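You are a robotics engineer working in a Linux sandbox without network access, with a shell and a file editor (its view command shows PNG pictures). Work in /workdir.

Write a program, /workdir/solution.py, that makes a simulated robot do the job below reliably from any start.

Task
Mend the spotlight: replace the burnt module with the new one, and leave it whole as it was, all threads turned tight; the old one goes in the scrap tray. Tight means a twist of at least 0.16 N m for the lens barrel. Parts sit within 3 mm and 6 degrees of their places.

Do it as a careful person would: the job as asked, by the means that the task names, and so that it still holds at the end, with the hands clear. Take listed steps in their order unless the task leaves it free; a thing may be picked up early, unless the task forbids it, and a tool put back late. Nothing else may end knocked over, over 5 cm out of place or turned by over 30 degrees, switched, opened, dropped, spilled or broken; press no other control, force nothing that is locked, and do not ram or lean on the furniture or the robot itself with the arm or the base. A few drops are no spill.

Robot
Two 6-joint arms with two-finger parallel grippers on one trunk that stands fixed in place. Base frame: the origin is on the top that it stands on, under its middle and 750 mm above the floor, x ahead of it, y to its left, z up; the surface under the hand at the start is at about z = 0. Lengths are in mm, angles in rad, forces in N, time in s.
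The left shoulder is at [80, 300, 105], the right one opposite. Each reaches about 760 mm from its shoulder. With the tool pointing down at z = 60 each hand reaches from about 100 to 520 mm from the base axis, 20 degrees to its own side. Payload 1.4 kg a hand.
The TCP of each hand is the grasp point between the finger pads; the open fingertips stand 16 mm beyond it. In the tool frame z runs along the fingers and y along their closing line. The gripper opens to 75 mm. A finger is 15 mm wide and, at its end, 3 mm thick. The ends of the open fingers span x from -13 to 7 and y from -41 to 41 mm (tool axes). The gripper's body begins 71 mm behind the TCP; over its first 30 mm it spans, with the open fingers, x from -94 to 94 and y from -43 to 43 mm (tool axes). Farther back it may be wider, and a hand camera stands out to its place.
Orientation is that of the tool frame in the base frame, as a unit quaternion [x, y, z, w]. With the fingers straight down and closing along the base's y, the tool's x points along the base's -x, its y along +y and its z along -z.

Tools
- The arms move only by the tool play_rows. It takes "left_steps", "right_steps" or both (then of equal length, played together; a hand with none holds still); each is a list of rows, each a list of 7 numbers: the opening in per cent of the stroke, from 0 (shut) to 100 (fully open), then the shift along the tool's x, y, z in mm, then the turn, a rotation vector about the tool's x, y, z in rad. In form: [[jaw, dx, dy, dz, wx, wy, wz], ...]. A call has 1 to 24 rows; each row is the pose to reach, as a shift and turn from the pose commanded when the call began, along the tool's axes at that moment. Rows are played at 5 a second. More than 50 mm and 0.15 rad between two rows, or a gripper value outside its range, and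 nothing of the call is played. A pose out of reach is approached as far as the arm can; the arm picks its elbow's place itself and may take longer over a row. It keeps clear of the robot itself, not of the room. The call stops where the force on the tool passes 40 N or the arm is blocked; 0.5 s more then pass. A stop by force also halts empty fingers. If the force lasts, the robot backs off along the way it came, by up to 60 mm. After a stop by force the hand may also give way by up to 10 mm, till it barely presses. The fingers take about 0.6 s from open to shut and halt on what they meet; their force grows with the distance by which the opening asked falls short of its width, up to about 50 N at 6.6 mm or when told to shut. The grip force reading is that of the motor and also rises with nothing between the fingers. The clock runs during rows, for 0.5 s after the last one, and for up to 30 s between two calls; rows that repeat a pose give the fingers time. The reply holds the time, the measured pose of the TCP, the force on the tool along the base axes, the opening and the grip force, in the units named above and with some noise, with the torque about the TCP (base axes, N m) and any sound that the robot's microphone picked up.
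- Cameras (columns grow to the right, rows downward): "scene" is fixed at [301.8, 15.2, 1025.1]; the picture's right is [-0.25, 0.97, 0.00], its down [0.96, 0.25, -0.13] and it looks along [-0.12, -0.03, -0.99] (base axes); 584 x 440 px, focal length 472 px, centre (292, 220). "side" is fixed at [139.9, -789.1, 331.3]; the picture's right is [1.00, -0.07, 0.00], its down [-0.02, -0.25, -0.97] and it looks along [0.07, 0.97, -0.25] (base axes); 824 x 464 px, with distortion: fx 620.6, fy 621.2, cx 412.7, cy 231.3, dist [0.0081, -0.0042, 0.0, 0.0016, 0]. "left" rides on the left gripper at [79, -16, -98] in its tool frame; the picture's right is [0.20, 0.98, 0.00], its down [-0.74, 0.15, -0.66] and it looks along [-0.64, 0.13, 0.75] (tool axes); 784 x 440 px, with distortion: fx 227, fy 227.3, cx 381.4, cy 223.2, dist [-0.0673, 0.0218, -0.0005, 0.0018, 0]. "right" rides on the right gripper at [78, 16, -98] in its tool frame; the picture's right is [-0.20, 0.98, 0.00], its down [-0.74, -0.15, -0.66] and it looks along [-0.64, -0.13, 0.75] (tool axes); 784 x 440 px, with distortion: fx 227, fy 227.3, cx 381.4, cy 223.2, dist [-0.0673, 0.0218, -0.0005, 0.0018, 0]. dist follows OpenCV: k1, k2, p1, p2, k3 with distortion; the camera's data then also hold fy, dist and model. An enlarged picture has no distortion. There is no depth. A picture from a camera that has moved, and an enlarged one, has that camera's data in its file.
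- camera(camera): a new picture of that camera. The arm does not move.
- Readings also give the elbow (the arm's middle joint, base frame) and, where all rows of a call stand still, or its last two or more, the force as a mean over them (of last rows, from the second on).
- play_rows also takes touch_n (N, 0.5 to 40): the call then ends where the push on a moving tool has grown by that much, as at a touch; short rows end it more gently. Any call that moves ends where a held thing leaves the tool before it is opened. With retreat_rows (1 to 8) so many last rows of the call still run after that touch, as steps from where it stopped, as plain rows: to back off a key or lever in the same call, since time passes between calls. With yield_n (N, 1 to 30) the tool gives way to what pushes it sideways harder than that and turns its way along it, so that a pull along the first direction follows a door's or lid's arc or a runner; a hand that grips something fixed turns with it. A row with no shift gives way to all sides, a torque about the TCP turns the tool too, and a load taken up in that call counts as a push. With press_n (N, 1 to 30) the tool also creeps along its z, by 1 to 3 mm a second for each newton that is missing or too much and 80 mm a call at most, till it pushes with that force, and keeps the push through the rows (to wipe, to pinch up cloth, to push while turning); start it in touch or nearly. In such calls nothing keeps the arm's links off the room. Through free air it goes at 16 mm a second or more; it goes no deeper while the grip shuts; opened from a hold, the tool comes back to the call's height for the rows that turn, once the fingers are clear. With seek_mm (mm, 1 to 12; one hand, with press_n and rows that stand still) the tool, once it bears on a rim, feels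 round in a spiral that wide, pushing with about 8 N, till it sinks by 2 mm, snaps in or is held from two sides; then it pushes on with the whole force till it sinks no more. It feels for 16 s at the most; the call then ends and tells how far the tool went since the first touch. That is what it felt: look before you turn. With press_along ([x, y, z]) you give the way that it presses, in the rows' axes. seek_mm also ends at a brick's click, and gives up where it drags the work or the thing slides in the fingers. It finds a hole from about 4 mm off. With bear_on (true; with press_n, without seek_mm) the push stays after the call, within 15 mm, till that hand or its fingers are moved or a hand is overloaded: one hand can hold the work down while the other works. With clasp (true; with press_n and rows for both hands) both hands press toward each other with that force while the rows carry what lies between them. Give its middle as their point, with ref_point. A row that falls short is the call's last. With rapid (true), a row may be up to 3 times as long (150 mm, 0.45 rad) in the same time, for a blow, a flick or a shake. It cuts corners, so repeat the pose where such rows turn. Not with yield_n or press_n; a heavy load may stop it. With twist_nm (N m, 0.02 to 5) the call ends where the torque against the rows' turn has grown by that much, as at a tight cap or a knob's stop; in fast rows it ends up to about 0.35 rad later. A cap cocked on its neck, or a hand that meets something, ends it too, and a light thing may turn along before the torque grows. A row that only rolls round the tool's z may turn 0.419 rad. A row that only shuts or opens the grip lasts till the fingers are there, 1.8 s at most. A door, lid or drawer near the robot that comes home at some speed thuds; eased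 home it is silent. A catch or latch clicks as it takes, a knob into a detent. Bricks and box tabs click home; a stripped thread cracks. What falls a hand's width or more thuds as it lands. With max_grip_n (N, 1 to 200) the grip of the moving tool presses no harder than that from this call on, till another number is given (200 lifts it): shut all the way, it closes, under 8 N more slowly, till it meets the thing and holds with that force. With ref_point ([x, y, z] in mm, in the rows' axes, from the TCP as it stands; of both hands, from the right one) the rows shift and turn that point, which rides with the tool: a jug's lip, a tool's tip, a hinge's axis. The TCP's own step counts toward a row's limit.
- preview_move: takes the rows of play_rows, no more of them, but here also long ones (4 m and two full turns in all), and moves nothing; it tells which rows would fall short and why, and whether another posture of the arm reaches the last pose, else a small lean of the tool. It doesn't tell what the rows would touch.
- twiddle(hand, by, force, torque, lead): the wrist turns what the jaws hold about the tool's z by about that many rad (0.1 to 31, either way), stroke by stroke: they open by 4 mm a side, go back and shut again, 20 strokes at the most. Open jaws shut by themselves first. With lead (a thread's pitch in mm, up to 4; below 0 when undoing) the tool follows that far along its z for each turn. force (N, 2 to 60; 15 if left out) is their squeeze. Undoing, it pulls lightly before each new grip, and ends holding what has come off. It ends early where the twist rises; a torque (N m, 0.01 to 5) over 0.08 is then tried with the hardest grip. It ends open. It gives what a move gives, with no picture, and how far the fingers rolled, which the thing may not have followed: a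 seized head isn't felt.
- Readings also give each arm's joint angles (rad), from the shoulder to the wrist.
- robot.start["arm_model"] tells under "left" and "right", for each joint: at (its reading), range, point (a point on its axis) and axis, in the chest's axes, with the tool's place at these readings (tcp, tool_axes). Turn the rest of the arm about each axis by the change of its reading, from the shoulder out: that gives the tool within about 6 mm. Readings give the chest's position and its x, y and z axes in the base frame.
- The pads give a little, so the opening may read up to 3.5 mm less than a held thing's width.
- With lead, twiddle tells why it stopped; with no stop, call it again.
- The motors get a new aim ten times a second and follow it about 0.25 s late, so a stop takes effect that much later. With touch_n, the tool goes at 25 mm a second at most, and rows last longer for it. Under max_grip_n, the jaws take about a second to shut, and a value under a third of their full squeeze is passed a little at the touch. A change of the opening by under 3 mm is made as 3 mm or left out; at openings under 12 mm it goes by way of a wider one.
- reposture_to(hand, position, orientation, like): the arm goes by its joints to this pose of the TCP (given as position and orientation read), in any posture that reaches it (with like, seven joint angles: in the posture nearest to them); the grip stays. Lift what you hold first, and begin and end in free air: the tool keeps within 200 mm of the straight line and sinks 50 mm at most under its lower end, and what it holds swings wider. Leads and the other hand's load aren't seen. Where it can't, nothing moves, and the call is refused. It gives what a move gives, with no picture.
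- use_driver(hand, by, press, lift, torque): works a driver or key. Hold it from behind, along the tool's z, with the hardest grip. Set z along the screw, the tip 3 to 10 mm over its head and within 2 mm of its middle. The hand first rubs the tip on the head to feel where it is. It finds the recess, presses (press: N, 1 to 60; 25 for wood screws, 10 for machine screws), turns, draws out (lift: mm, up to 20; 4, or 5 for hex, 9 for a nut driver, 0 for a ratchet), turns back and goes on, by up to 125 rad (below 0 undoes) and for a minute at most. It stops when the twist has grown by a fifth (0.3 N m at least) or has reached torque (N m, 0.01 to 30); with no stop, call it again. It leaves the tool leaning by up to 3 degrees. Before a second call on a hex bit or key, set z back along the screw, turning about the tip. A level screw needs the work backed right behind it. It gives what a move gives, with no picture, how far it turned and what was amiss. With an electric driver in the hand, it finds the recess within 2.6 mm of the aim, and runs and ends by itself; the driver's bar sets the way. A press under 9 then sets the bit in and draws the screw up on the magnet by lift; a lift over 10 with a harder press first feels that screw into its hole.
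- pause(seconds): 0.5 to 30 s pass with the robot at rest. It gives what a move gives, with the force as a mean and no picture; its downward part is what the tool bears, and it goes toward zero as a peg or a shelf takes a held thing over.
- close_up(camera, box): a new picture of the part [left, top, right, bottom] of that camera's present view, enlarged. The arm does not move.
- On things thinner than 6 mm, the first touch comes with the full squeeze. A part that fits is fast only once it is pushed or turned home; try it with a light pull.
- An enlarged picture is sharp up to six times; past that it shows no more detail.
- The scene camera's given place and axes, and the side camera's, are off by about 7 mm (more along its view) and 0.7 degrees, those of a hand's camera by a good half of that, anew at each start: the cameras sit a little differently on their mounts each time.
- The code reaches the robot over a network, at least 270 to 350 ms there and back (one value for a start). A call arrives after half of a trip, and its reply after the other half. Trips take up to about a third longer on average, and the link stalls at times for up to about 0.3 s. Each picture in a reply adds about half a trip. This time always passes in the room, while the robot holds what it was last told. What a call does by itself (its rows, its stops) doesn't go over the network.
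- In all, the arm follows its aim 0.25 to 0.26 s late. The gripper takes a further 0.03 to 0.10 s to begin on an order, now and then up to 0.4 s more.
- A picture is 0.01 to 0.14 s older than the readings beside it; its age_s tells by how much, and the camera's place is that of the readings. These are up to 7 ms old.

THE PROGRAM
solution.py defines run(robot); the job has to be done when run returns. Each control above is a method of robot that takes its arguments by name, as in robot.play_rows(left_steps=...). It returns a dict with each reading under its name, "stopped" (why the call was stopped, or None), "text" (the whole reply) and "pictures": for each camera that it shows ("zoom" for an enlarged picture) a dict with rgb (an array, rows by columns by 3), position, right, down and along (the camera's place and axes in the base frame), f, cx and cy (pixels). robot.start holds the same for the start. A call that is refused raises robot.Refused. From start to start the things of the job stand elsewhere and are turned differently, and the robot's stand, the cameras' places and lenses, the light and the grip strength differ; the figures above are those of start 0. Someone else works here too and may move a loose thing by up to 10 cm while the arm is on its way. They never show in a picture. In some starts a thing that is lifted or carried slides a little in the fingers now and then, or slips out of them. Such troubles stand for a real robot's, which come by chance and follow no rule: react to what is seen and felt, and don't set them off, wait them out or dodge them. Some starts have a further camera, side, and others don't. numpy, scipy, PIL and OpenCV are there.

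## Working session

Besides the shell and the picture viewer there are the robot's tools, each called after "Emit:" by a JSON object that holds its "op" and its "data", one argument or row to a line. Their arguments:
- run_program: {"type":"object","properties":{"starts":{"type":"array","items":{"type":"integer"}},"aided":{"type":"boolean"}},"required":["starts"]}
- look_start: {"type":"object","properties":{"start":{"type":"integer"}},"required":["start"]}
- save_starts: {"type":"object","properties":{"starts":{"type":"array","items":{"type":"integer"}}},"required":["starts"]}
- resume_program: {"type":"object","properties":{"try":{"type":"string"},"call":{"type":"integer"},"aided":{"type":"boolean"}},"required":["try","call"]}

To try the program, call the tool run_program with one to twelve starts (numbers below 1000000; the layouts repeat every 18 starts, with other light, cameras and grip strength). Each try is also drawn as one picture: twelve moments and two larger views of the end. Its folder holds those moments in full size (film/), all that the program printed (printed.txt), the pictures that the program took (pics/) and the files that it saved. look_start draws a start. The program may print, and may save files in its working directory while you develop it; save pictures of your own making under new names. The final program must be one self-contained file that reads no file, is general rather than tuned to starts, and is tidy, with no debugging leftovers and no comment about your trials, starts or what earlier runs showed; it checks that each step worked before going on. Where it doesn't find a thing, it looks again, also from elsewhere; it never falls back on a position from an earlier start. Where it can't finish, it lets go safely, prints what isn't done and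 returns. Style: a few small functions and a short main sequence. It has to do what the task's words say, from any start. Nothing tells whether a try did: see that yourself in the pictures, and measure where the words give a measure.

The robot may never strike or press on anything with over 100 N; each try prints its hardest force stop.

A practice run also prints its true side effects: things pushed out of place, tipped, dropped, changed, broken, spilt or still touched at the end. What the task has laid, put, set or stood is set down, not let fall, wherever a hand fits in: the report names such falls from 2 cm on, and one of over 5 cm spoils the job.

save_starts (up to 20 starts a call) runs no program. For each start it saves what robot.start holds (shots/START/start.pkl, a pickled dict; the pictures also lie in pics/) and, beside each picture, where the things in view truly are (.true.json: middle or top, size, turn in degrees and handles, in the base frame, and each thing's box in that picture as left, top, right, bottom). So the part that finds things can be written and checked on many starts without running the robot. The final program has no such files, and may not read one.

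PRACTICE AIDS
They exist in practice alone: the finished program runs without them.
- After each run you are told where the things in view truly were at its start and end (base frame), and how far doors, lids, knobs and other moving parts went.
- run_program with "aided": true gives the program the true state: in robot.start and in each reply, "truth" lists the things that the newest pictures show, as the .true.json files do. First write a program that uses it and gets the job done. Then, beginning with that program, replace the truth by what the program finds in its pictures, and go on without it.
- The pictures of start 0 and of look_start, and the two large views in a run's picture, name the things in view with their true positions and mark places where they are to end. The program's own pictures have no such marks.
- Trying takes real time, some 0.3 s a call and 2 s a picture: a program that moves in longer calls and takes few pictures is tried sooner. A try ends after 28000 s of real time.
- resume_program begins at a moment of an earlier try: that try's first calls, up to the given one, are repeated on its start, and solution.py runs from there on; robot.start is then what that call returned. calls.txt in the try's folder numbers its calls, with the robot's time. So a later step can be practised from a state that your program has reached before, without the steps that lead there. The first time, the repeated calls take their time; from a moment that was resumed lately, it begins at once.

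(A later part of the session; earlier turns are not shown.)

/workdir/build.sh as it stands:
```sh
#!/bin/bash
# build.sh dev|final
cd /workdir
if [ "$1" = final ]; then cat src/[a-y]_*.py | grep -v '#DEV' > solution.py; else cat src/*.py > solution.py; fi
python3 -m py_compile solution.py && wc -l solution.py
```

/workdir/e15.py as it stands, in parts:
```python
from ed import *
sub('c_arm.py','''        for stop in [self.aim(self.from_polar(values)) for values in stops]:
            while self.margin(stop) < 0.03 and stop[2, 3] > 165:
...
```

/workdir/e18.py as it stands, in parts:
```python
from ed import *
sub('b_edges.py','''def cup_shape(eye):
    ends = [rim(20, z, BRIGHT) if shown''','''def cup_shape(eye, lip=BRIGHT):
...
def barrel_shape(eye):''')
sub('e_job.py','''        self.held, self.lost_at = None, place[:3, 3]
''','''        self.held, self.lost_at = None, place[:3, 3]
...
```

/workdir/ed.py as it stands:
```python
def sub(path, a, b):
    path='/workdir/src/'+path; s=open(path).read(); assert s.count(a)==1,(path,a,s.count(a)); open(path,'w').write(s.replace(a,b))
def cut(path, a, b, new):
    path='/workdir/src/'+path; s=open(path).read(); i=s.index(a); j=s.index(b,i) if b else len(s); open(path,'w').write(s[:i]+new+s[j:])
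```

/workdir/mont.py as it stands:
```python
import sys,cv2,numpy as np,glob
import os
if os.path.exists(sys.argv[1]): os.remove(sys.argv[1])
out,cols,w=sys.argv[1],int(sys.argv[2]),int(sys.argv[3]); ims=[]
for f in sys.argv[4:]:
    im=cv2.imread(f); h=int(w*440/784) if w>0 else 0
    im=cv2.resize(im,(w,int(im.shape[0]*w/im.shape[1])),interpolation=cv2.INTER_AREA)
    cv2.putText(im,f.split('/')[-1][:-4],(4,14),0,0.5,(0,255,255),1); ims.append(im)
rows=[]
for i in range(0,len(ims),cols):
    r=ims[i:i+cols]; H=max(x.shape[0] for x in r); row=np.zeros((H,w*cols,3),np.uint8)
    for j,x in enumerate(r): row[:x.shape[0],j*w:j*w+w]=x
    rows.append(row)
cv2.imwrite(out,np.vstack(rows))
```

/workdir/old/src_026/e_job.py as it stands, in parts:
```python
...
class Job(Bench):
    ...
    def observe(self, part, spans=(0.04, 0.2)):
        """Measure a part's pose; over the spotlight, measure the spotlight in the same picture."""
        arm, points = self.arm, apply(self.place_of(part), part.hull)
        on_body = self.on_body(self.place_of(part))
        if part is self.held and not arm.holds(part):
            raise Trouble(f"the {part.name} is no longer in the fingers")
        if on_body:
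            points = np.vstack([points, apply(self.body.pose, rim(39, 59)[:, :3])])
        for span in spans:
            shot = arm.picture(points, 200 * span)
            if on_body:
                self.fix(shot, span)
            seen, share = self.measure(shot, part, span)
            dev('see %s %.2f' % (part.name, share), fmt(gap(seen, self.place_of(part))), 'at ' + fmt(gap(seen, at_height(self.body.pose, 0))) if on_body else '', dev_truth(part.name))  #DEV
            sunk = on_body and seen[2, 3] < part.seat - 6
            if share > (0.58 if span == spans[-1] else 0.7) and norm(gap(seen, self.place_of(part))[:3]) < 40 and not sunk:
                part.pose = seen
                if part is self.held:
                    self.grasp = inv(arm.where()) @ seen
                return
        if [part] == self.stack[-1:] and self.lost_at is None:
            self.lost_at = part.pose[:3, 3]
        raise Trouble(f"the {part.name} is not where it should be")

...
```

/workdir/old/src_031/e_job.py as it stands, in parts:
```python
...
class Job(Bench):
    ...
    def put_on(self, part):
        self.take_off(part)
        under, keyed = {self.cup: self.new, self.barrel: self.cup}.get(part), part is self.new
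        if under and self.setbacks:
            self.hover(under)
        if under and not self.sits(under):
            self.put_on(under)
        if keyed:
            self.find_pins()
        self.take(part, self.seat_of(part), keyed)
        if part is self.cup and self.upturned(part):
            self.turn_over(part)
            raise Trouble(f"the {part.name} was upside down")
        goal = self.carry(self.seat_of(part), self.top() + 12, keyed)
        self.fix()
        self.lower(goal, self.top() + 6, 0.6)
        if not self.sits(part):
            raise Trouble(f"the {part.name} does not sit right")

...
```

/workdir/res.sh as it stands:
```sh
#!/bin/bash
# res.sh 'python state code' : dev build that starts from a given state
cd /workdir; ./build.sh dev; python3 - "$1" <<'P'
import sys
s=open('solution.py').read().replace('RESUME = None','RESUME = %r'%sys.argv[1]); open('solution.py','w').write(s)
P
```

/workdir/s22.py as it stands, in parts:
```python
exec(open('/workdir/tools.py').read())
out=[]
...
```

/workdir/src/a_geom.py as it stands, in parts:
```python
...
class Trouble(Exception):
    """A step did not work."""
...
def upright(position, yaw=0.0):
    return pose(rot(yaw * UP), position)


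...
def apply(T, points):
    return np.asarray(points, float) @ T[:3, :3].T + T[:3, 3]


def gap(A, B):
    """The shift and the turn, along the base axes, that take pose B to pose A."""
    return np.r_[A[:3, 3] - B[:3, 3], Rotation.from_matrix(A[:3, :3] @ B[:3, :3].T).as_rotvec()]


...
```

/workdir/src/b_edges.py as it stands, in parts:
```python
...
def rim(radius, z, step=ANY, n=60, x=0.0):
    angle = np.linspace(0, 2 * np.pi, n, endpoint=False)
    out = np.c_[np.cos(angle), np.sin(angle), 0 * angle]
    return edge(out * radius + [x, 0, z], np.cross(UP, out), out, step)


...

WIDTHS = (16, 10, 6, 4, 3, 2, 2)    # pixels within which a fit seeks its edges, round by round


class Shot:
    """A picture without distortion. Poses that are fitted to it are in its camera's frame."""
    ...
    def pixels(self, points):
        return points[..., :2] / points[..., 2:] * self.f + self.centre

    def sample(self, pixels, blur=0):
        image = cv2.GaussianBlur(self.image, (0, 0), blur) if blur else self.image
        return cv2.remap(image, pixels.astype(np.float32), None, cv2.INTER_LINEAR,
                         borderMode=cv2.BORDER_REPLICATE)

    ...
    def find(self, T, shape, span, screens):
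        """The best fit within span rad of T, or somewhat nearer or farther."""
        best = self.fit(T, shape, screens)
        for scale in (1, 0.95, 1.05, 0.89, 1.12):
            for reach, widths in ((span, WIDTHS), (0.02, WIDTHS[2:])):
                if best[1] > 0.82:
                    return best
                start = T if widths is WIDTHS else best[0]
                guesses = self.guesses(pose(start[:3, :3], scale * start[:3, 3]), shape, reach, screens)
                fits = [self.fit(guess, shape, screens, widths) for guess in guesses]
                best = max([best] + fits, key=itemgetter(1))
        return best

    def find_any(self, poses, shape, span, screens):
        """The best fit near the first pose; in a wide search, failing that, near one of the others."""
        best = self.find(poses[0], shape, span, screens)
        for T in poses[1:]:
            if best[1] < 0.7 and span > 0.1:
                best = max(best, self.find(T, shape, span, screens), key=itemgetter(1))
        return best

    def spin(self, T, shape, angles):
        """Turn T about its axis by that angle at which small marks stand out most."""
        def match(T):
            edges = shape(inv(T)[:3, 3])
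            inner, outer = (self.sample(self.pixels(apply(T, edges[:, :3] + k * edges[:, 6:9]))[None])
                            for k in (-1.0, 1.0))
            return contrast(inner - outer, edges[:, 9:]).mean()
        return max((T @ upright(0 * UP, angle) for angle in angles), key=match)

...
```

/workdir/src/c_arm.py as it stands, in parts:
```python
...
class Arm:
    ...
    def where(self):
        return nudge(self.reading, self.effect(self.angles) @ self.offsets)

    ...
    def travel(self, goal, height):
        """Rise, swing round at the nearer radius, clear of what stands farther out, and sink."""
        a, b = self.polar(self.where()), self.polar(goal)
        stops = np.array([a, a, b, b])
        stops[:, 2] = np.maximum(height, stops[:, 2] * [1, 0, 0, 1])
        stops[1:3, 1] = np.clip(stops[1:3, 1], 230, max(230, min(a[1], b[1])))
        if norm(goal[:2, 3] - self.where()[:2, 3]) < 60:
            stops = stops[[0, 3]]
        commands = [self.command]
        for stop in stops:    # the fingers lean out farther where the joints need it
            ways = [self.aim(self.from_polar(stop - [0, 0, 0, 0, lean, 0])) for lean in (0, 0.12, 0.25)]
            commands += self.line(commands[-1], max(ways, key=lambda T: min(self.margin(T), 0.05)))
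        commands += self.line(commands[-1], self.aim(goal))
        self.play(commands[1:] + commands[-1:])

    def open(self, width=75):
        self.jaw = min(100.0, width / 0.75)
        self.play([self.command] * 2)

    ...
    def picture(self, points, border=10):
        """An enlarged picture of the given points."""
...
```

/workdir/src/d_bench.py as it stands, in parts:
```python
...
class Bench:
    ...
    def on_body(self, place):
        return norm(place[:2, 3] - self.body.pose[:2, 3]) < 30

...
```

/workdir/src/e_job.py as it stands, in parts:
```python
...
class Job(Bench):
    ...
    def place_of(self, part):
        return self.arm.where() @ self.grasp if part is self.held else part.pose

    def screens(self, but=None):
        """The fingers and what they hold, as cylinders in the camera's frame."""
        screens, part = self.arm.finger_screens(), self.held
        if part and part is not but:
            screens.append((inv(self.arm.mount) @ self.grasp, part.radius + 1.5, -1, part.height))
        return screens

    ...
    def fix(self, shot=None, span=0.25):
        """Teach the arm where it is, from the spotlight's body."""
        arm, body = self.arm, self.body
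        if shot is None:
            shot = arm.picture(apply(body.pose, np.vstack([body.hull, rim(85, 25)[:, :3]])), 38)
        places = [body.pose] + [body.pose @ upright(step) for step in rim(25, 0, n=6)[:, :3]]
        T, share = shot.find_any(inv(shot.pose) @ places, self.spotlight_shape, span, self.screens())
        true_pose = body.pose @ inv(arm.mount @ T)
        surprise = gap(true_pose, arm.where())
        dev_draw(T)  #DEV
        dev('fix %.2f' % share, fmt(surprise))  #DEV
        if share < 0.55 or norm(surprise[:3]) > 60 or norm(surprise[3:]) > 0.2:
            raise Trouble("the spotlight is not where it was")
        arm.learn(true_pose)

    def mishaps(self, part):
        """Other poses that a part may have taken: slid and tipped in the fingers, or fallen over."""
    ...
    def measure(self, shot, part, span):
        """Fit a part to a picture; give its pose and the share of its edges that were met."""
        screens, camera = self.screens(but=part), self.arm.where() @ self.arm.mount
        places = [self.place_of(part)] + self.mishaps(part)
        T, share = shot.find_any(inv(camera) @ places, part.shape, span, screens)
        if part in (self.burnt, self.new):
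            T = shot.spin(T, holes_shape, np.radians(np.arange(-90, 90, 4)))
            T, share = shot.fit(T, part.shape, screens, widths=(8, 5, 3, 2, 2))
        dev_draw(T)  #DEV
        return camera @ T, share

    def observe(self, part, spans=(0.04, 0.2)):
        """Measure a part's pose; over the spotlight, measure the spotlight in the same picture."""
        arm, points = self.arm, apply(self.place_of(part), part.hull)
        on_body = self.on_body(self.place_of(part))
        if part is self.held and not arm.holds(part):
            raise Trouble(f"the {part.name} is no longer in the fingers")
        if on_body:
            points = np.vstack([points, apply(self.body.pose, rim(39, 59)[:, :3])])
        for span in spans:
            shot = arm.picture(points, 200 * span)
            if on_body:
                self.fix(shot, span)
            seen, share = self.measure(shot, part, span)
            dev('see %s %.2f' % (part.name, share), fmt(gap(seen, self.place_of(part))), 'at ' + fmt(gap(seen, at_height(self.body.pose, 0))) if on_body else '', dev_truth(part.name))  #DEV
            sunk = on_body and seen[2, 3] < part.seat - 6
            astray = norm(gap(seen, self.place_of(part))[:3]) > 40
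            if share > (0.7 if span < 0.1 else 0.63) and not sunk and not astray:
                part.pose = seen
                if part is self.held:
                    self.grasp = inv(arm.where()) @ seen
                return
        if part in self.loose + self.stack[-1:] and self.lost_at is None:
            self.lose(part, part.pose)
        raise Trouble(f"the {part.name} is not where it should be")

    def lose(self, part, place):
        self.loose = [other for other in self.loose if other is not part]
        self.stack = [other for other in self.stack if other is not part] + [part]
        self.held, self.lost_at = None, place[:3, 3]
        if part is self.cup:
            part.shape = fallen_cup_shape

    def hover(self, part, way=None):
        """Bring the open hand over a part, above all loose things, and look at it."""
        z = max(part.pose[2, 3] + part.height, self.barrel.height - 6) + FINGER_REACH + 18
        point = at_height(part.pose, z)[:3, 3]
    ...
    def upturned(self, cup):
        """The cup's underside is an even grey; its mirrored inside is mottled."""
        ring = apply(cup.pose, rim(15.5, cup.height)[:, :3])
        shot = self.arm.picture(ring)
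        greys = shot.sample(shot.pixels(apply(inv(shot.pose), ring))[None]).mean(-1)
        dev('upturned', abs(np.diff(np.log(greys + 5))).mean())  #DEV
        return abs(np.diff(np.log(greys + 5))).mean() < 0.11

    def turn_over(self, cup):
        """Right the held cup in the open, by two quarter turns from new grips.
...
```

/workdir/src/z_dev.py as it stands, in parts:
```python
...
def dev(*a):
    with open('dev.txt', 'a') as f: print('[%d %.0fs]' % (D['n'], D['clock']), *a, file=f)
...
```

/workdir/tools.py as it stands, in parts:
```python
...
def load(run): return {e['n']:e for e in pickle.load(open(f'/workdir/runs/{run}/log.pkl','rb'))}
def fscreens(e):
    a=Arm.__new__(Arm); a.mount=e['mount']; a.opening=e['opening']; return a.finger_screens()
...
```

```bash
cd /workdir; cat > e19.py <<'E'
from ed import *
cut('b_edges.py','    def find_any','    def spin','''    def find_any(self, poses, shape, span, screens, reach):
        """The best fit within reach of the first pose; in a wide search, failing that, of another."""
        best = poses[0], 0.0
        for guess in poses if span > 0.1 else poses[:1]:
            if best[1] <= GOOD_FIT:
                T, share = self.find(guess, shape, span, screens)
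                best = max(best, (T, share * (norm(gap(T, guess)[:3]) < reach)), key=itemgetter(1))
        return best

''')
sub('b_edges.py','if best[1] > 0.82:','if best[1] > GOOD_FIT:')
sub('b_edges.py','''round by round
''','''round by round
GOOD_FIT = 0.82                     # with this share of a shape's edges met, the search ends
''')
sub('e_job.py','self.spotlight_shape, span, self.screens())','self.spotlight_shape, span, self.screens(), 80)')
sub('e_job.py','''        T, share = shot.find_any(inv(camera) @ places, part.shape, span, screens)
''','''        reach = 20 if part is self.held else 55
        T, share = shot.find_any(inv(camera) @ places, part.shape, span, screens, reach)
        if part.shape is fallen_cup_shape:    # so plain a shape is easily matched
            share -= 0.13
''')
sub('e_job.py','''            astray = norm(gap(seen, self.place_of(part))[:3]) > 40
''','')
sub('e_job.py',' and not sunk and not astray:',' and not sunk:')
sub('c_arm.py','''        stops[1:3, 1] =''','''        stops[:, 4] = np.minimum(stops[:, 4], -0.05)
        stops[1:3, 1] =''')
E
python3 e19.py; grep -n "holes_shape, np" -B3 -A4 src/e_job.py
```

```text
66-        if part.shape is fallen_cup_shape:    # so plain a shape is easily matched
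67-            share -= 0.13
68-        if part in (self.burnt, self.new):
69:            T = shot.spin(T, holes_shape, np.radians(np.arange(-90, 90, 4)))
70-            T, share = shot.fit(T, part.shape, screens, widths=(8, 5, 3, 2, 2))
71-        dev_draw(T)  #DEV
72-        return camera @ T, share
73-
```

```bash
cd /workdir; ./res.sh 'j.stack=[j.burnt]; j.loose=[j.new,j.barrel]; j.lose(j.cup,upright([300,-240,110.])); j.skip=1'
```

```text
1343 solution.py
```

Emit:
{"op": "resume_program", "data": {
  "try": "031_start132",
  "call": 109,
  "aided": true
}}

```text
start 132: the program ran to its end; ended at 1175 s after 497 calls; force stops 0; side effects: none; picture: runs/035_start132/film.png
truly, at the start (base frame, mm): spotlight body middle [264.0, -79.0, 41.0], turned -87.0 degrees; new module middle [294.0, -197.0, 9.0], turned -170.0 degrees; reflector cup middle [264.0, -79.0, 96.0], turned -87.0 degrees; lens barrel middle [264.0, -79.0, 91.0], turned -87.0 degrees; burnt module middle [264.0, -79.0, 83.0], turned -87.0 degrees; scrap top [255.0, 140.0, 4.0], turned -87.0 degrees; scrap tray middle [255.0, 140.0, 14.0], turned -87.0 degrees; leaflet middle [565.0, 14.0, 133.0], turned -104.0 degrees; blue tote middle [625.0, -550.0, 50.0], turned -91.0 degrees
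truly, at the end (base frame, mm): spotlight body middle [264.0, -79.0, 41.0], turned -87.0 degrees; new module middle [264.0, -79.0, 83.0], turned 93.0 degrees; reflector cup middle [263.0, -78.0, 96.0], turned -14.0 degrees; lens barrel middle [264.0, -79.0, 91.0], turned -127.0 degrees; burnt module middle [256.0, 136.0, 13.0], turned -66.0 degrees; scrap top [255.0, 140.0, 4.0], turned -87.0 degrees; scrap tray middle [255.0, 140.0, 14.0], turned -87.0 degrees; blue tote middle [625.0, -550.0, 50.0], turned -91.0 degrees
Setback: the reflector cup was upside down
Setback: the part slipped from the left hand
Setback: the reflector cup was upside down
Setback: the reflector cup was upside down
```

```bash
cd /workdir; grep -E "see reflector|TROUBLE|upturned|plan refl|STEP" runs/035_start132/dev.txt | cut -c1-150 | head -70
```

```text
[0 0s] STEP take_off reflector cup
[2 240s] see reflector cup 0.85 [-1.4 15.7  7.9] [ -7.1 -27.7 -81.1]  TRUE [271.0, -180.0] yaw 106.0 tilt 151 z -3.0
[2 240s] plan reflector cup [(-0.15, 'right', 101, 20), (-0.4, 'right', 101, 30)]
[3 250s] see reflector cup 0.79 [-4.8 -6.4  0.6] [-1.9  1.6  0.9]  TRUE [271.0, -180.0] yaw 106.0 tilt 151 z -3.0
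[4 254s] see reflector cup 0.85 [ 1.5 -1.2 -1.1] [-0.5  0.8  1.8]  TRUE [271.0, -180.0] yaw 106.0 tilt 151 z -3.0
[5 257s] see reflector cup 0.80 [ 1.7 -0.4 -0.1] [-0.5  0.6  1.4]  TRUE [271.0, -180.0] yaw 106.0 tilt 151 z -3.0
[6 266s] see reflector cup 0.11 [ -6.6   8.9 -13.8] [-2.3  3.1  0.6]  TRUE [265.0, -185.0] yaw 104.0 tilt 154 z 23.0
[7 266s] see reflector cup 0.86 [-3.8 -5.3 -3.5] [-2.   9.9 -3.5]  TRUE [265.0, -185.0] yaw 104.0 tilt 154 z 24.0
[8 275s] see reflector cup 0.87 [ 0.1  0.1 -0.1] [-0.  -0.  -0.1]  TRUE [170.0, 15.0] yaw 73.0 tilt 169 z 55.0
[9 281s] see reflector cup 0.82 [0.  0.1 0.1] [ 0.4 -0.1 -0. ]  TRUE [172.0, 15.0] yaw 73.0 tilt 169 z -1.0
[10 284s] see reflector cup 0.79 [-1.1 -0.   0.1] [ 1.2  3.8 -0. ]  TRUE [172.0, 12.0] yaw 73.0 tilt 180 z 0.0
[10 292s] STEP scrap burnt module
[19 335s] STEP put_on new module
[32 401s] STEP put_on reflector cup
[32 409s] plan reflector cup [(0.57, 'left', -69, 20), (0.54, 'left', -84, 20), (0.54, 'left', -54, 20)]
[34 421s] see reflector cup 0.86 [ 0.  41.6 -3.1] [2.9 2.3 5.7]  TRUE [172.0, 12.0] yaw 73.0 tilt 180 z 0.0
[35 426s] see reflector cup 0.85 [ 1.3 -3.2 -2.1] [-0.2  0.3 -0.1]  TRUE [172.0, 12.0] yaw 73.0 tilt 180 z 0.0
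[36 429s] see reflector cup 0.85 [ 0.5 -0.5 -0.6] [-0.  0. -0.]  TRUE [172.0, 12.0] yaw 73.0 tilt 180 z 0.0
[37 439s] see reflector cup 0.85 [ 0.3 -1.   1. ] [ 0.2 -0.7 -0.1]  TRUE [172.0, 14.0] yaw 72.0 tilt 179 z 21.0
[38 439s] upturned 0.023049936
[39 445s] see reflector cup 0.65 [-0.4  0.3 -0.5] [ 0.4 -0.5  0.1]  TRUE [402.0, 141.0] yaw 111.0 tilt 176 z 57.0
[40 445s] see reflector cup 0.71 [-0.4  0.4 -0.5] [ 0.4 -0.5  0. ]  TRUE [402.0, 141.0] yaw 111.0 tilt 176 z 57.0
[41 452s] see reflector cup 0.87 [-1.4  0.4  0.9] [1.4 4.7 0. ]  TRUE [404.0, 141.0] yaw 110.0 tilt 179 z 0.0
[42 455s] see reflector cup 0.83 [-1.3  0.2  1. ] [ 0.5  3.8 -0. ]  
[42 455s] plan reflector cup [(0.57, 'left', -54, 38), (0.54, 'left', -69, 38), (0.52, 'left', -84, 38)]
[43 460s] see reflector cup 0.85 [-3.5 -1.6 -2.4] [-0.3  0.5  0. ]  
[44 465s] see reflector cup 0.86 [ 3.  -1.  -0.4] [ 0.1  0.  -0. ]  
[45 468s] see reflector cup 0.82 [ 1.6 -0.5  0.3] [0. 0. 0.]  
[46 475s] see reflector cup 0.85 [1.1 1.3 1.1] [ 1.9 -2.  -0.2]  TRUE [400.0, 143.0] yaw 110.0 tilt 177 z 18.0
[47 484s] see reflector cup 0.76 [ 0.1 -0.1  0.2] [-0. -0.  0.]  TRUE [398.0, 142.0] yaw -156.0 tilt 112 z 18.0
[48 488s] see reflector cup 0.85 [0.  0.  0.1] [ 0.   0.  -0.1]  TRUE [398.0, 143.0] yaw -157.0 tilt 111 z -5.0
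[49 491s] see reflector cup 0.71 [-2.3  1.6 -0.3] [-1.5  0.6  0.1]  TRUE [401.0, 150.0] yaw 156.0 tilt 90 z -6.0
[49 491s] plan reflector cup [(0.41, 'left', 57, 20), (0.27, 'left', 57, 30), (0.03, 'left', 57, 10)]
[50 496s] see reflector cup 0.70 [-2.   6.8 -6.4] [ 2.2  0.4 -0.8]  TRUE [401.0, 150.0] yaw 156.0 tilt 90 z -6.0
[51 500s] see reflector cup 0.68 [ 1.6 -0.4  0.1] [ 1.  -1.1  0.4]  TRUE [401.0, 150.0] yaw 156.0 tilt 90 z -6.0
[52 500s] see reflector cup 0.70 [ 2.3  0.9 -0.6] [ 0.1 -0.   0.4]  TRUE [401.0, 150.0] yaw 156.0 tilt 90 z -6.0
[53 504s] see reflector cup 0.79 [ 0.7 -1.7  0.6] [-0.4  0.   0.1]  TRUE [401.0, 150.0] yaw 156.0 tilt 90 z -6.0
[54 512s] see reflector cup 0.75 [ 1.3  0.2 -0.5] [-0.6  0.3 -1.6]  TRUE [399.0, 152.0] yaw 153.0 tilt 90 z 32.0
[55 517s] see reflector cup 0.74 [ 0.3  0.8 -1.9] [ 0.2 -0.1  0. ]  TRUE [399.0, 145.0] yaw 92.0 tilt 41 z 33.0
[56 522s] see reflector cup 0.75 [-0.3 -0.7  2.1] [-0.2 -0.1 -0.1]  TRUE [400.0, 145.0] yaw 92.0 tilt 41 z -4.0
[57 525s] see reflector cup 0.86 [-2.7  2.  -0.6] [-0.   4.5  0.2]  TRUE [405.0, 157.0] yaw 85.0 tilt 0 z 0.0
[57 525s] TROUBLE the reflector cup was upside down
[59 548s] plan reflector cup [(0.53, 'left', -85, 20), (0.51, 'left', -100, 20), (0.37, 'left', -85, 30)]
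[60 557s] see reflector cup 0.73 [-0.1 -6.2 -2.8] [0.1 0.4 0. ]  TRUE [405.0, 157.0] yaw 85.0 tilt 0 z 0.0
[61 561s] see reflector cup 0.84 [-0.  -2.1  0.1] [-0. -0.  0.]  TRUE [405.0, 157.0] yaw 85.0 tilt 0 z 0.0
[62 564s] see reflector cup 0.84 [ 0.4 -0.4 -0.1] [-0.1 -0.   0. ]  TRUE [405.0, 157.0] yaw 85.0 tilt 0 z 0.0
[63 572s] see reflector cup 0.84 [-0.4 -0.4 -0.5] [ 0.4  0.1 -0.9]  TRUE [402.0, 158.0] yaw 84.0 tilt 2 z 16.0
[64 572s] upturned 0.3557419
[64 575s] TROUBLE the part slipped from the left hand
[65 595s] see reflector cup 0.84 [-9.7 25.1 -6.4] [1.  3.5 5.3]  TRUE [406.0, 167.0] yaw 87.0 tilt 0 z 0.0
[67 612s] plan reflector cup [(0.76, 'left', -8, 20), (0.67, 'left', -98, 20), (0.66, 'left', -83, 20)]
[68 620s] see reflector cup 0.76 [ 0.6 -9.8 -2.5] [ 0.   2.1 -2. ]  TRUE [406.0, 167.0] yaw 87.0 tilt 0 z 0.0
[69 625s] see reflector cup 0.82 [ 0.6 -2.1 -0.5] [ 0.1 -2.  -1. ]  TRUE [406.0, 167.0] yaw 87.0 tilt 0 z 0.0
[70 627s] see reflector cup 0.85 [0.  0.1 0.1] [-0.1 -0.1 -0. ]  TRUE [406.0, 167.0] yaw 87.0 tilt 0 z 0.0
[71 636s] see reflector cup 0.54 [-1.1 -0.7  0.8] [-0.   1.2  0.3]  TRUE [404.0, 167.0] yaw 87.0 tilt 1 z 16.0
[72 636s] see reflector cup 0.68 [-1.1 -0.8  0.8] [ 0.4  1.1 -0.9]  TRUE [404.0, 167.0] yaw 87.0 tilt 1 z 16.0
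[73 636s] upturned 0.06131316
[74 644s] see reflector cup 0.29 [ 1.6 -0.1  4.8] [-0.7 -2.7 -0. ]  TRUE [375.0, 275.0] yaw 99.0 tilt 3 z 36.0
[75 644s] see reflector cup 0.77 [  2.9  -0.2 -17.7] [-0.8 -2.2  0.2]  TRUE [375.0, 276.0] yaw 99.0 tilt 3 z 36.0
[76 650s] see reflector cup 0.77 [-0.  -0.1 -0. ] [-0.1  0.1  0.2]  TRUE [368.0, 276.0] yaw 99.0 tilt 0 z 45.0
[77 655s] see reflector cup 0.83 [-0.1  0.1  0.6] [ 0.  -0.1 -0. ]  TRUE [371.0, 276.0] yaw 99.0 tilt 0 z 0.0
[78 658s] see reflector cup 0.84 [0.  0.6 0.3] [-0.   0.3 -0. ]  TRUE [371.0, 276.0] yaw 99.0 tilt 0 z 0.0
[78 658s] plan reflector cup [(0.82, 'left', 6, 38), (0.79, 'left', -54, 38), (0.78, 'left', -39, 38)]
[79 663s] see reflector cup 0.72 [ 0.4 -1.1 -1.1] [-0.2  1.2 -0.1]  TRUE [371.0, 276.0] yaw 99.0 tilt 0 z 0.0
[80 667s] see reflector cup 0.71 [ 1.5  0.  -0.8] [ 0.2 -0.9 -0. ]  TRUE [371.0, 276.0] yaw 99.0 tilt 0 z 0.0
[81 670s] see reflector cup 0.84 [0.8 0.2 0.8] [ 0.  -0.7  0.1]  TRUE [371.0, 276.0] yaw 99.0 tilt 0 z 0.0
[82 678s] see reflector cup 0.79 [-0.8 -0.3 -0.2] [ 0.1 -0.1 -0. ]  TRUE [368.0, 276.0] yaw 99.0 tilt 1 z 16.0
[83 685s] see reflector cup 0.82 [-0.1 -0.1 -0.3] [-0.4  0.1  0. ]  TRUE [368.0, 270.0] yaw 174.0 tilt 66 z 22.0
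[84 689s] see reflector cup 0.80 [ 0.  -0.1  0.4] [ 1.8 -0.3 -0. ]  TRUE [369.0, 270.0] yaw 174.0 tilt 66 z 1.0
[85 692s] see reflector cup 0.83 [-2.7  0.8 -1. ] [-0.3  0.1  1.7]  TRUE [367.0, 279.0] yaw 176.0 tilt 90 z -2.0
```

```bash
cd /workdir; python3 mont.py v/a.png 3 530 runs/035_start132/p0{71,72,73,74,64,40}.jpg
```

```text
(no output)
```

View /workdir/v/a.png

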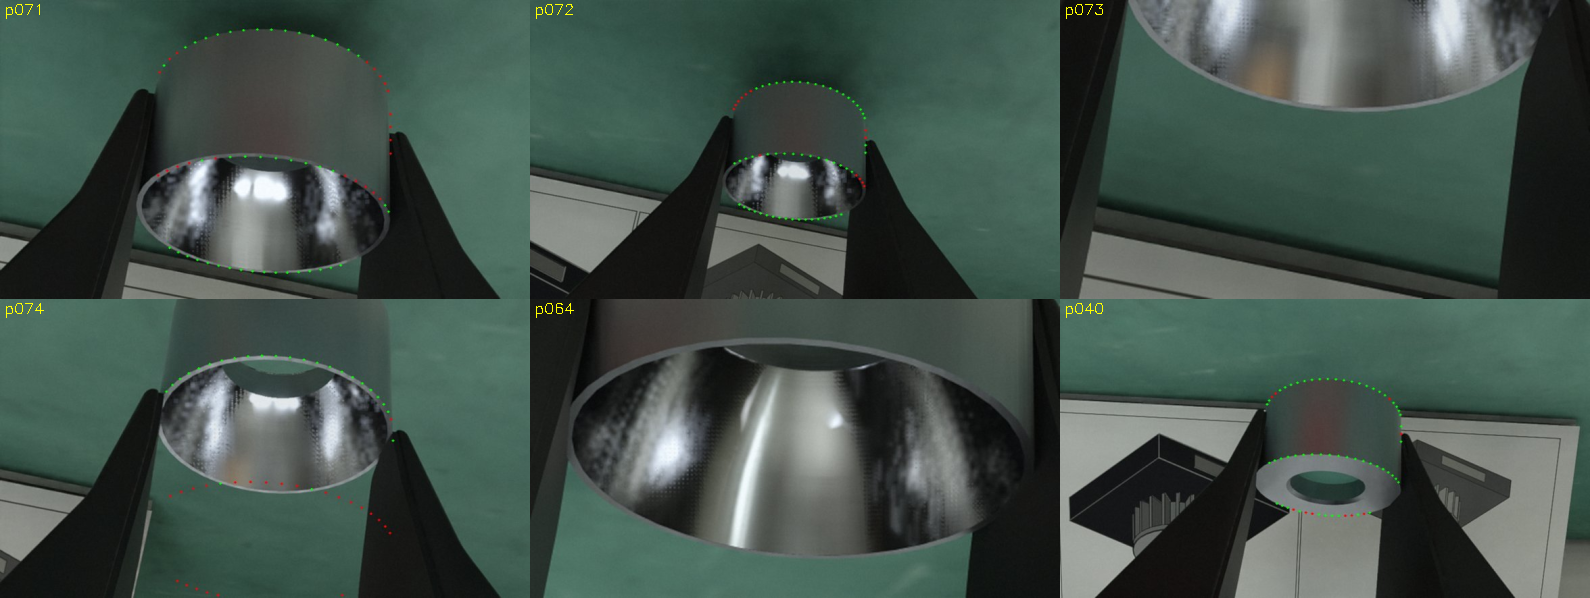

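```bash
cd /workdir; cat > e20.py <<'E'
from ed import *
sub('e_job.py','''        if part is self.cup:
            part.shape = fallen_cup_shape
''','')
sub('e_job.py','''        if part is self.cup:
            if self.upturned(part):
                self.turn_over(part)
                raise Trouble(f"the {part.name} was upside down")
            part.shape = cup_shape
''','''        if part is self.cup and self.upturned(part):
            self.turn_over(part)
            raise Trouble(f"the {part.name} was upside down")
''')
cut('e_job.py','        places = [self.place_of(part)] + self.mishaps','        if part in (self.burnt, self.new):','''        guesses = inv(camera) @ ([self.place_of(part)] + self.mishaps(part))
        reach = 20 if part is self.held else 55
        T, share = shot.find_any(guesses, part.shape, span, screens, reach)
        if part is self.cup and share <= GOOD_FIT and not self.on_body(self.place_of(part)):
            other, plain = shot.find_any(guesses, fallen_cup_shape, span, screens, reach)
            T, share = max((T, share), (other, plain - 0.13), key=itemgetter(1))    # plain shapes fit easily
''')
sub('e_job.py','''                    self.grasp = inv(arm.where()) @ seen
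                return
''','''                    self.grasp = inv(arm.where()) @ seen
                return shot
''')
sub('e_job.py','''        ring = apply(cup.pose, rim(15.5, cup.height)[:, :3])
        shot = self.arm.picture(ring)
        greys = shot.sample(shot.pixels(apply(inv(shot.pose), ring))[None]).mean(-1)
''','''        shot = self.observe(cup)
        ring = apply(inv(shot.pose) @ cup.pose, rim(15.5, cup.height)[:, :3])
        greys = shot.sample(shot.pixels(ring)[None]).mean(-1)
''')
E
python3 e20.py; ./build.sh dev; cat > s23.py <<'E'
exec(open('/workdir/tools.py').read())
out={0:[],1:[]}
for run in sorted(glob.glob('runs/03[2-5]_start*')):
    L=load(run[5:]); lines=[l for l in open(run+'/dev.txt') if 'see reflector cup' in l and ' at [' not in l and 'TRUE' in l and 12<float(l.split()[-1])<62 and float(l.split()[5])>0.63]
    for l in lines:
        e=L[int(l[1:].split()[0])]; s=Shot(e['pic']); s.pose=e['where']@e['mount']; t=e['truth']['reflector cup']; scr=fscreens(e)
        if 12<t['tilt']<168: continue
        G=inv(s.pose)@upright([*e['where'][:2,3],e['where'][2,3]-22])
        T,sh=s.find(G,cup_shape,0.2,scr)
        if sh<=.82:
            T2,s2=s.find(G,fallen_cup_shape,0.2,scr); T,sh=max((T,sh),(T2,s2-.13),key=itemgetter(1))
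        if sh<.63: continue
        g=s.sample(s.pixels(apply(T, rim(15.5, 22.2)[:, :3]))[None]).mean(-1)
        out[int(t['tilt']>90)].append((round(float(abs(np.diff(np.log(g+5))).mean()),3),round(float(sh),2)))
print(sorted(out[0])[:8],len(out[0]),sorted(out[1])[-8:],len(out[1]))
E
python3 s23.py
```

```text
1340 solution.py
[(0.156, 0.89), (0.175, 0.89), (0.271, 0.96), (0.283, 0.98), (0.296, 0.91), (0.296, 0.97), (0.3, 0.92), (0.3, 1.0)] 17 [(0.022, 0.75), (0.022, 0.84), (0.022, 0.93), (0.023, 0.74), (0.024, 0.98), (0.025, 0.91), (0.025, 0.93), (0.028, 0.88)] 14
```

```bash
cd /workdir; sed -i 's/mean() < 0.11/mean() < 0.1/' src/e_job.py; ./build.sh dev
```

```text
1340 solution.py
```

Emit:
{"op": "run_program", "data": {
  "starts": [140,141,142,143,144,145,146,147,148,149,150,151],
  "aided": true
}}

```text
start 140: the program ran to its end; ended at 722 s after 364 calls; force stops 0; side effects: none; picture: runs/036_start140/film.png
truly, at the start (base frame, mm): spotlight body middle [209.0, 45.0, 41.0], turned -85.0 degrees; new module middle [230.0, -195.0, 9.0], turned 159.0 degrees; reflector cup middle [209.0, 45.0, 96.0], turned -85.0 degrees; lens barrel middle [209.0, 45.0, 91.0], turned -85.0 degrees; burnt module middle [209.0, 45.0, 83.0], turned -85.0 degrees; scrap top [305.0, 290.0, 4.0], turned -87.0 degrees; scrap tray middle [305.0, 290.0, 14.0], turned -87.0 degrees; blue tote middle [675.0, -400.0, 50.0], turned -91.0 degrees; leaflet middle [641.0, 98.0, 133.0], turned -101.0 degrees
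truly, at the end (base frame, mm): spotlight body middle [209.0, 45.0, 41.0], turned -85.0 degrees; new module middle [209.0, 45.0, 83.0], turned -85.0 degrees; reflector cup middle [209.0, 45.0, 96.0], turned -84.0 degrees; lens barrel middle [209.0, 45.0, 91.0], turned -129.0 degrees; burnt module middle [308.0, 292.0, 13.0], turned -29.0 degrees; scrap top [305.0, 290.0, 4.0], turned -87.0 degrees; scrap tray middle [305.0, 290.0, 14.0], turned -87.0 degrees; blue tote middle [675.0, -400.0, 50.0], turned -91.0 degrees
Setback: the new module is not where it should be

start 141: the program ran to its end; ended at 662 s after 326 calls; force stops 0; side effects: none; picture: runs/036_start141/film.png
truly, at the start (base frame, mm): spotlight body middle [384.0, -144.0, 41.0], turned -164.0 degrees; new module middle [241.0, -182.0, 9.0], turned 99.0 degrees; reflector cup middle [384.0, -144.0, 96.0], turned -164.0 degrees; lens barrel middle [384.0, -144.0, 91.0], turned -164.0 degrees; burnt module middle [384.0, -144.0, 83.0], turned -164.0 degrees; scrap top [305.0, 140.0, 4.0], turned -87.0 degrees; scrap tray middle [305.0, 140.0, 14.0], turned -87.0 degrees; leaflet middle [651.0, -120.0, 133.0], turned -79.0 degrees; blue tote middle [675.0, -550.0, 50.0], turned -91.0 degrees
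truly, at the end (base frame, mm): spotlight body middle [384.0, -144.0, 41.0], turned -164.0 degrees; new module middle [384.0, -144.0, 83.0], turned 15.0 degrees; reflector cup middle [384.0, -144.0, 96.0], turned -167.0 degrees; lens barrel middle [384.0, -144.0, 91.0], turned 156.0 degrees; burnt module middle [312.0, 149.0, 13.0], turned -129.0 degrees; scrap top [305.0, 140.0, 4.0], turned -87.0 degrees; scrap tray middle [305.0, 140.0, 14.0], turned -87.0 degrees; blue tote middle [675.0, -550.0, 50.0], turned -91.0 degrees

start 142: the program ran to its end; ended at 744 s after 373 calls; force stops 0; side effects: none; picture: runs/036_start142/film.png
truly, at the start (base frame, mm): spotlight body middle [359.0, 42.0, 41.0], turned -136.0 degrees; new module middle [250.0, -205.0, 9.0], turned -159.0 degrees; reflector cup middle [359.0, 42.0, 96.0], turned -136.0 degrees; lens barrel middle [359.0, 42.0, 91.0], turned -136.0 degrees; burnt module middle [359.0, 42.0, 83.0], turned -136.0 degrees; scrap top [305.0, 290.0, 4.0], turned -87.0 degrees; scrap tray middle [305.0, 290.0, 14.0], turned -87.0 degrees; blue tote middle [675.0, -400.0, 50.0], turned -91.0 degrees; leaflet middle [669.0, 31.0, 133.0], turned -100.0 degrees
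truly, at the end (base frame, mm): spotlight body middle [359.0, 42.0, 41.0], turned -136.0 degrees; new module middle [359.0, 42.0, 83.0], turned -136.0 degrees; reflector cup middle [359.0, 42.0, 96.0], turned -136.0 degrees; lens barrel middle [359.0, 42.0, 91.0], turned -92.0 degrees; burnt module middle [307.0, 290.0, 13.0], turned -69.0 degrees; scrap top [305.0, 290.0, 4.0], turned -87.0 degrees; scrap tray middle [305.0, 290.0, 14.0], turned -87.0 degrees; blue tote middle [675.0, -400.0, 50.0], turned -91.0 degrees

start 143: the program ran to its end; ended at 814 s after 401 calls; force stops 0; side effects: none; picture: runs/036_start143/film.png
truly, at the start (base frame, mm): spotlight body middle [286.0, 85.0, 41.0], turned -40.0 degrees; new module middle [441.0, -25.0, 9.0], turned -92.0 degrees; reflector cup middle [286.0, 85.0, 96.0], turned -40.0 degrees; lens barrel middle [286.0, 85.0, 91.0], turned -40.0 degrees; burnt module middle [286.0, 85.0, 83.0], turned -40.0 degrees; scrap top [305.0, 290.0, 4.0], turned -87.0 degrees; scrap tray middle [305.0, 290.0, 14.0], turned -87.0 degrees; blue tote middle [675.0, -400.0, 50.0], turned -91.0 degrees; leaflet middle [667.0, 32.0, 133.0], turned -90.0 degrees
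truly, at the end (base frame, mm): spotlight body middle [285.0, 88.0, 41.0], turned -37.0 degrees; new module middle [285.0, 88.0, 83.0], turned -37.0 degrees; reflector cup middle [285.0, 88.0, 96.0], turned -24.0 degrees; lens barrel middle [285.0, 88.0, 91.0], turned -4.0 degrees; burnt module middle [306.0, 293.0, 13.0], turned 35.0 degrees; scrap top [305.0, 290.0, 4.0], turned -87.0 degrees; scrap tray middle [305.0, 290.0, 14.0], turned -87.0 degrees; blue tote middle [675.0, -400.0, 50.0], turned -91.0 degrees
Setback: the part slipped from the left hand
Setback: the part slipped from the left hand
Setback: the part slipped from the left hand

start 144: the program ran to its end; ended at 750 s after 354 calls; force stops 0; side effects: none; picture: runs/036_start144/film.png
truly, at the start (base frame, mm): spotlight body middle [235.0, 17.0, 41.0], turned -67.0 degrees; new module middle [192.0, -181.0, 9.0], turned -35.0 degrees; reflector cup middle [235.0, 17.0, 96.0], turned -67.0 degrees; lens barrel middle [235.0, 17.0, 91.0], turned -67.0 degrees; burnt module middle [235.0, 17.0, 83.0], turned -67.0 degrees; scrap top [255.0, 290.0, 4.0], turned -87.0 degrees; scrap tray middle [255.0, 290.0, 14.0], turned -87.0 degrees; blue tote middle [625.0, -400.0, 50.0], turned -91.0 degrees; leaflet middle [570.0, 91.0, 133.0], turned -76.0 degrees
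truly, at the end (base frame, mm): spotlight body middle [235.0, 17.0, 41.0], turned -67.0 degrees; new module middle [235.0, 18.0, 83.0], turned -67.0 degrees; reflector cup middle [235.0, 18.0, 96.0], turned -69.0 degrees; lens barrel middle [235.0, 17.0, 91.0], turned -107.0 degrees; burnt module middle [257.0, 292.0, 13.0], turned 47.0 degrees; scrap top [255.0, 290.0, 4.0], turned -87.0 degrees; scrap tray middle [255.0, 290.0, 14.0], turned -87.0 degrees; blue tote middle [625.0, -400.0, 50.0], turned -91.0 degrees

start 145: the program ran to its end; ended at 669 s after 315 calls; force stops 0; side effects: none; picture: runs/036_start145/film.png
truly, at the start (base frame, mm): spotlight body middle [155.0, -66.0, 41.0], turned -50.0 degrees; new module middle [218.0, -205.0, 9.0], turned -7.0 degrees; reflector cup middle [155.0, -66.0, 96.0], turned -50.0 degrees; lens barrel middle [155.0, -66.0, 91.0], turned -50.0 degrees; burnt module middle [155.0, -66.0, 83.0], turned -50.0 degrees; scrap top [205.0, 140.0, 4.0], turned -87.0 degrees; scrap tray middle [205.0, 140.0, 14.0], turned -87.0 degrees; leaflet middle [430.0, -43.0, 133.0], turned -77.0 degrees; blue tote middle [575.0, -550.0, 50.0], turned -91.0 degrees
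truly, at the end (base frame, mm): spotlight body middle [155.0, -66.0, 41.0], turned -50.0 degrees; new module middle [155.0, -66.0, 83.0], turned 130.0 degrees; reflector cup middle [155.0, -66.0, 96.0], turned -50.0 degrees; lens barrel middle [155.0, -66.0, 91.0], turned -75.0 degrees; burnt module middle [206.0, 133.0, 13.0], turned -46.0 degrees; scrap top [205.0, 140.0, 4.0], turned -87.0 degrees; blue tote middle [575.0, -550.0, 50.0], turned -91.0 degrees; scrap tray middle [205.0, 140.0, 14.0], turned -87.0 degrees; leaflet middle [430.0, -43.0, 133.0], turned -77.0 degrees

start 146: the program ran to its end; ended at 715 s after 345 calls; force stops 0; side effects: none; picture: runs/036_start146/film.png
truly, at the start (base frame, mm): spotlight body middle [363.0, -54.0, 41.0], turned -63.0 degrees; new module middle [355.0, -259.0, 9.0], turned -86.0 degrees; reflector cup middle [363.0, -54.0, 96.0], turned -63.0 degrees; lens barrel middle [363.0, -54.0, 91.0], turned -63.0 degrees; burnt module middle [363.0, -54.0, 83.0], turned -63.0 degrees; scrap top [305.0, 140.0, 4.0], turned -87.0 degrees; scrap tray middle [305.0, 140.0, 14.0], turned -87.0 degrees; leaflet middle [612.0, -120.0, 133.0], turned -93.0 degrees; blue tote middle [675.0, -550.0, 50.0], turned -91.0 degrees
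truly, at the end (base frame, mm): spotlight body middle [363.0, -54.0, 41.0], turned -63.0 degrees; new module middle [363.0, -54.0, 83.0], turned -63.0 degrees; reflector cup middle [363.0, -54.0, 96.0], turned -63.0 degrees; lens barrel middle [363.0, -54.0, 91.0], turned -103.0 degrees; burnt module middle [307.0, 144.0, 13.0], turned -46.0 degrees; scrap top [305.0, 140.0, 4.0], turned -87.0 degrees; scrap tray middle [305.0, 140.0, 14.0], turned -87.0 degrees; blue tote middle [675.0, -550.0, 50.0], turned -91.0 degrees

start 147: the program ran to its end; ended at 643 s after 298 calls; force stops 0; side effects: none; picture: runs/036_start147/film.png
truly, at the start (base frame, mm): spotlight body middle [207.0, -152.0, 41.0], turned -27.0 degrees; new module middle [221.0, 116.0, 9.0], turned -40.0 degrees; reflector cup middle [206.0, -152.0, 96.0], turned -27.0 degrees; lens barrel middle [207.0, -152.0, 91.0], turned -27.0 degrees; burnt module middle [207.0, -152.0, 83.0], turned -27.0 degrees; scrap top [205.0, 240.0, 4.0], turned -87.0 degrees; scrap tray middle [205.0, 240.0, 14.0], turned -87.0 degrees; blue tote middle [575.0, -450.0, 50.0], turned -91.0 degrees; leaflet middle [569.0, -62.0, 133.0], turned -93.0 degrees
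truly, at the end (base frame, mm): spotlight body middle [207.0, -152.0, 41.0], turned -27.0 degrees; new module middle [206.0, -152.0, 83.0], turned -27.0 degrees; reflector cup middle [206.0, -152.0, 96.0], turned -30.0 degrees; lens barrel middle [207.0, -152.0, 91.0], turned -78.0 degrees; burnt module middle [205.0, 243.0, 13.0], turned 98.0 degrees; scrap top [205.0, 240.0, 4.0], turned -87.0 degrees; scrap tray middle [205.0, 240.0, 14.0], turned -87.0 degrees; blue tote middle [575.0, -450.0, 50.0], turned -91.0 degrees

start 148: the program ran to its end; ended at 659 s after 327 calls; force stops 0; side effects: none; picture: runs/036_start148/film.png
truly, at the start (base frame, mm): spotlight body middle [274.0, -203.0, 41.0], turned -104.0 degrees; new module middle [316.0, 16.0, 9.0], turned 176.0 degrees; reflector cup middle [274.0, -203.0, 96.0], turned -104.0 degrees; lens barrel middle [274.0, -203.0, 91.0], turned -104.0 degrees; burnt module middle [274.0, -203.0, 83.0], turned -104.0 degrees; scrap top [255.0, 190.0, 4.0], turned -87.0 degrees; scrap tray middle [255.0, 190.0, 14.0], turned -87.0 degrees; blue tote middle [625.0, -500.0, 50.0], turned -91.0 degrees; leaflet middle [642.0, 0.0, 133.0], turned -85.0 degrees
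truly, at the end (base frame, mm): spotlight body middle [274.0, -203.0, 41.0], turned -104.0 degrees; new module middle [275.0, -203.0, 83.0], turned 76.0 degrees; reflector cup middle [275.0, -203.0, 96.0], turned -108.0 degrees; lens barrel middle [274.0, -203.0, 91.0], turned -145.0 degrees; burnt module middle [264.0, 204.0, 13.0], turned -46.0 degrees; scrap top [255.0, 190.0, 4.0], turned -87.0 degrees; scrap tray middle [255.0, 190.0, 14.0], turned -87.0 degrees; blue tote middle [625.0, -500.0, 50.0], turned -91.0 degrees
Setback: the new module is not where it should be

start 149: the program ran to its end; ended at 766 s after 406 calls; force stops 0; side effects: none; picture: runs/036_start149/film.png
truly, at the start (base frame, mm): spotlight body middle [157.0, 0.0, 41.0], turned -137.0 degrees; new module middle [286.0, -195.0, 9.0], turned -151.0 degrees; reflector cup middle [157.0, 0.0, 96.0], turned -137.0 degrees; lens barrel middle [157.0, 0.0, 91.0], turned -137.0 degrees; burnt module middle [157.0, 0.0, 83.0], turned -137.0 degrees; scrap top [255.0, 240.0, 4.0], turned -87.0 degrees; scrap tray middle [255.0, 240.0, 14.0], turned -87.0 degrees; leaflet middle [546.0, 127.0, 133.0], turned -106.0 degrees; blue tote middle [625.0, -450.0, 50.0], turned -91.0 degrees
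truly, at the end (base frame, mm): spotlight body middle [157.0, 0.0, 41.0], turned -137.0 degrees; new module middle [158.0, -1.0, 83.0], turned -137.0 degrees; reflector cup middle [158.0, -1.0, 96.0], turned 149.0 degrees; lens barrel middle [157.0, 0.0, 91.0], turned -119.0 degrees; burnt module middle [252.0, 238.0, 13.0], turned -6.0 degrees; scrap top [255.0, 240.0, 4.0], turned -87.0 degrees; scrap tray middle [255.0, 240.0, 14.0], turned -87.0 degrees; blue tote middle [625.0, -450.0, 50.0], turned -91.0 degrees; leaflet middle [546.0, 127.0, 133.0], turned -106.0 degrees

start 150: the program ran to its end; ended at 694 s after 361 calls; force stops 0; side effects: none; picture: runs/036_start150/film.png
truly, at the start (base frame, mm): spotlight body middle [264.0, -79.0, 41.0], turned -87.0 degrees; new module middle [294.0, -197.0, 9.0], turned -170.0 degrees; reflector cup middle [264.0, -79.0, 96.0], turned -87.0 degrees; lens barrel middle [264.0, -79.0, 91.0], turned -87.0 degrees; burnt module middle [264.0, -79.0, 83.0], turned -87.0 degrees; scrap top [255.0, 140.0, 4.0], turned -87.0 degrees; scrap tray middle [255.0, 140.0, 14.0], turned -87.0 degrees; leaflet middle [565.0, 14.0, 133.0], turned -104.0 degrees; blue tote middle [625.0, -550.0, 50.0], turned -91.0 degrees
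truly, at the end (base frame, mm): spotlight body middle [264.0, -79.0, 41.0], turned -87.0 degrees; new module middle [264.0, -78.0, 83.0], turned 93.0 degrees; reflector cup middle [264.0, -78.0, 96.0], turned -88.0 degrees; lens barrel middle [264.0, -79.0, 91.0], turned -126.0 degrees; burnt module middle [252.0, 136.0, 13.0], turned -67.0 degrees; scrap top [255.0, 140.0, 4.0], turned -87.0 degrees; scrap tray middle [255.0, 140.0, 14.0], turned -87.0 degrees; blue tote middle [625.0, -550.0, 50.0], turned -91.0 degrees

start 151: the program ran to its end; ended at 689 s after 339 calls; force stops 0; side effects: none; picture: runs/036_start151/film.png
truly, at the start (base frame, mm): spotlight body middle [364.0, -111.0, 41.0], turned -63.0 degrees; new module middle [239.0, -255.0, 9.0], turned -54.0 degrees; reflector cup middle [364.0, -111.0, 96.0], turned -63.0 degrees; lens barrel middle [364.0, -111.0, 91.0], turned -63.0 degrees; burnt module middle [364.0, -111.0, 83.0], turned -63.0 degrees; scrap top [305.0, 140.0, 4.0], turned -87.0 degrees; scrap tray middle [305.0, 140.0, 14.0], turned -87.0 degrees; leaflet middle [607.0, -154.0, 133.0], turned -95.0 degrees; blue tote middle [675.0, -550.0, 50.0], turned -91.0 degrees
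truly, at the end (base frame, mm): spotlight body middle [364.0, -111.0, 41.0], turned -63.0 degrees; new module middle [365.0, -111.0, 83.0], turned -63.0 degrees; reflector cup middle [365.0, -110.0, 96.0], turned -67.0 degrees; lens barrel middle [364.0, -111.0, 91.0], turned -103.0 degrees; burnt module middle [309.0, 146.0, 13.0], turned -33.0 degrees; scrap top [305.0, 140.0, 4.0], turned -87.0 degrees; scrap tray middle [305.0, 140.0, 14.0], turned -87.0 degrees; blue tote middle [675.0, -550.0, 50.0], turned -91.0 degrees
```

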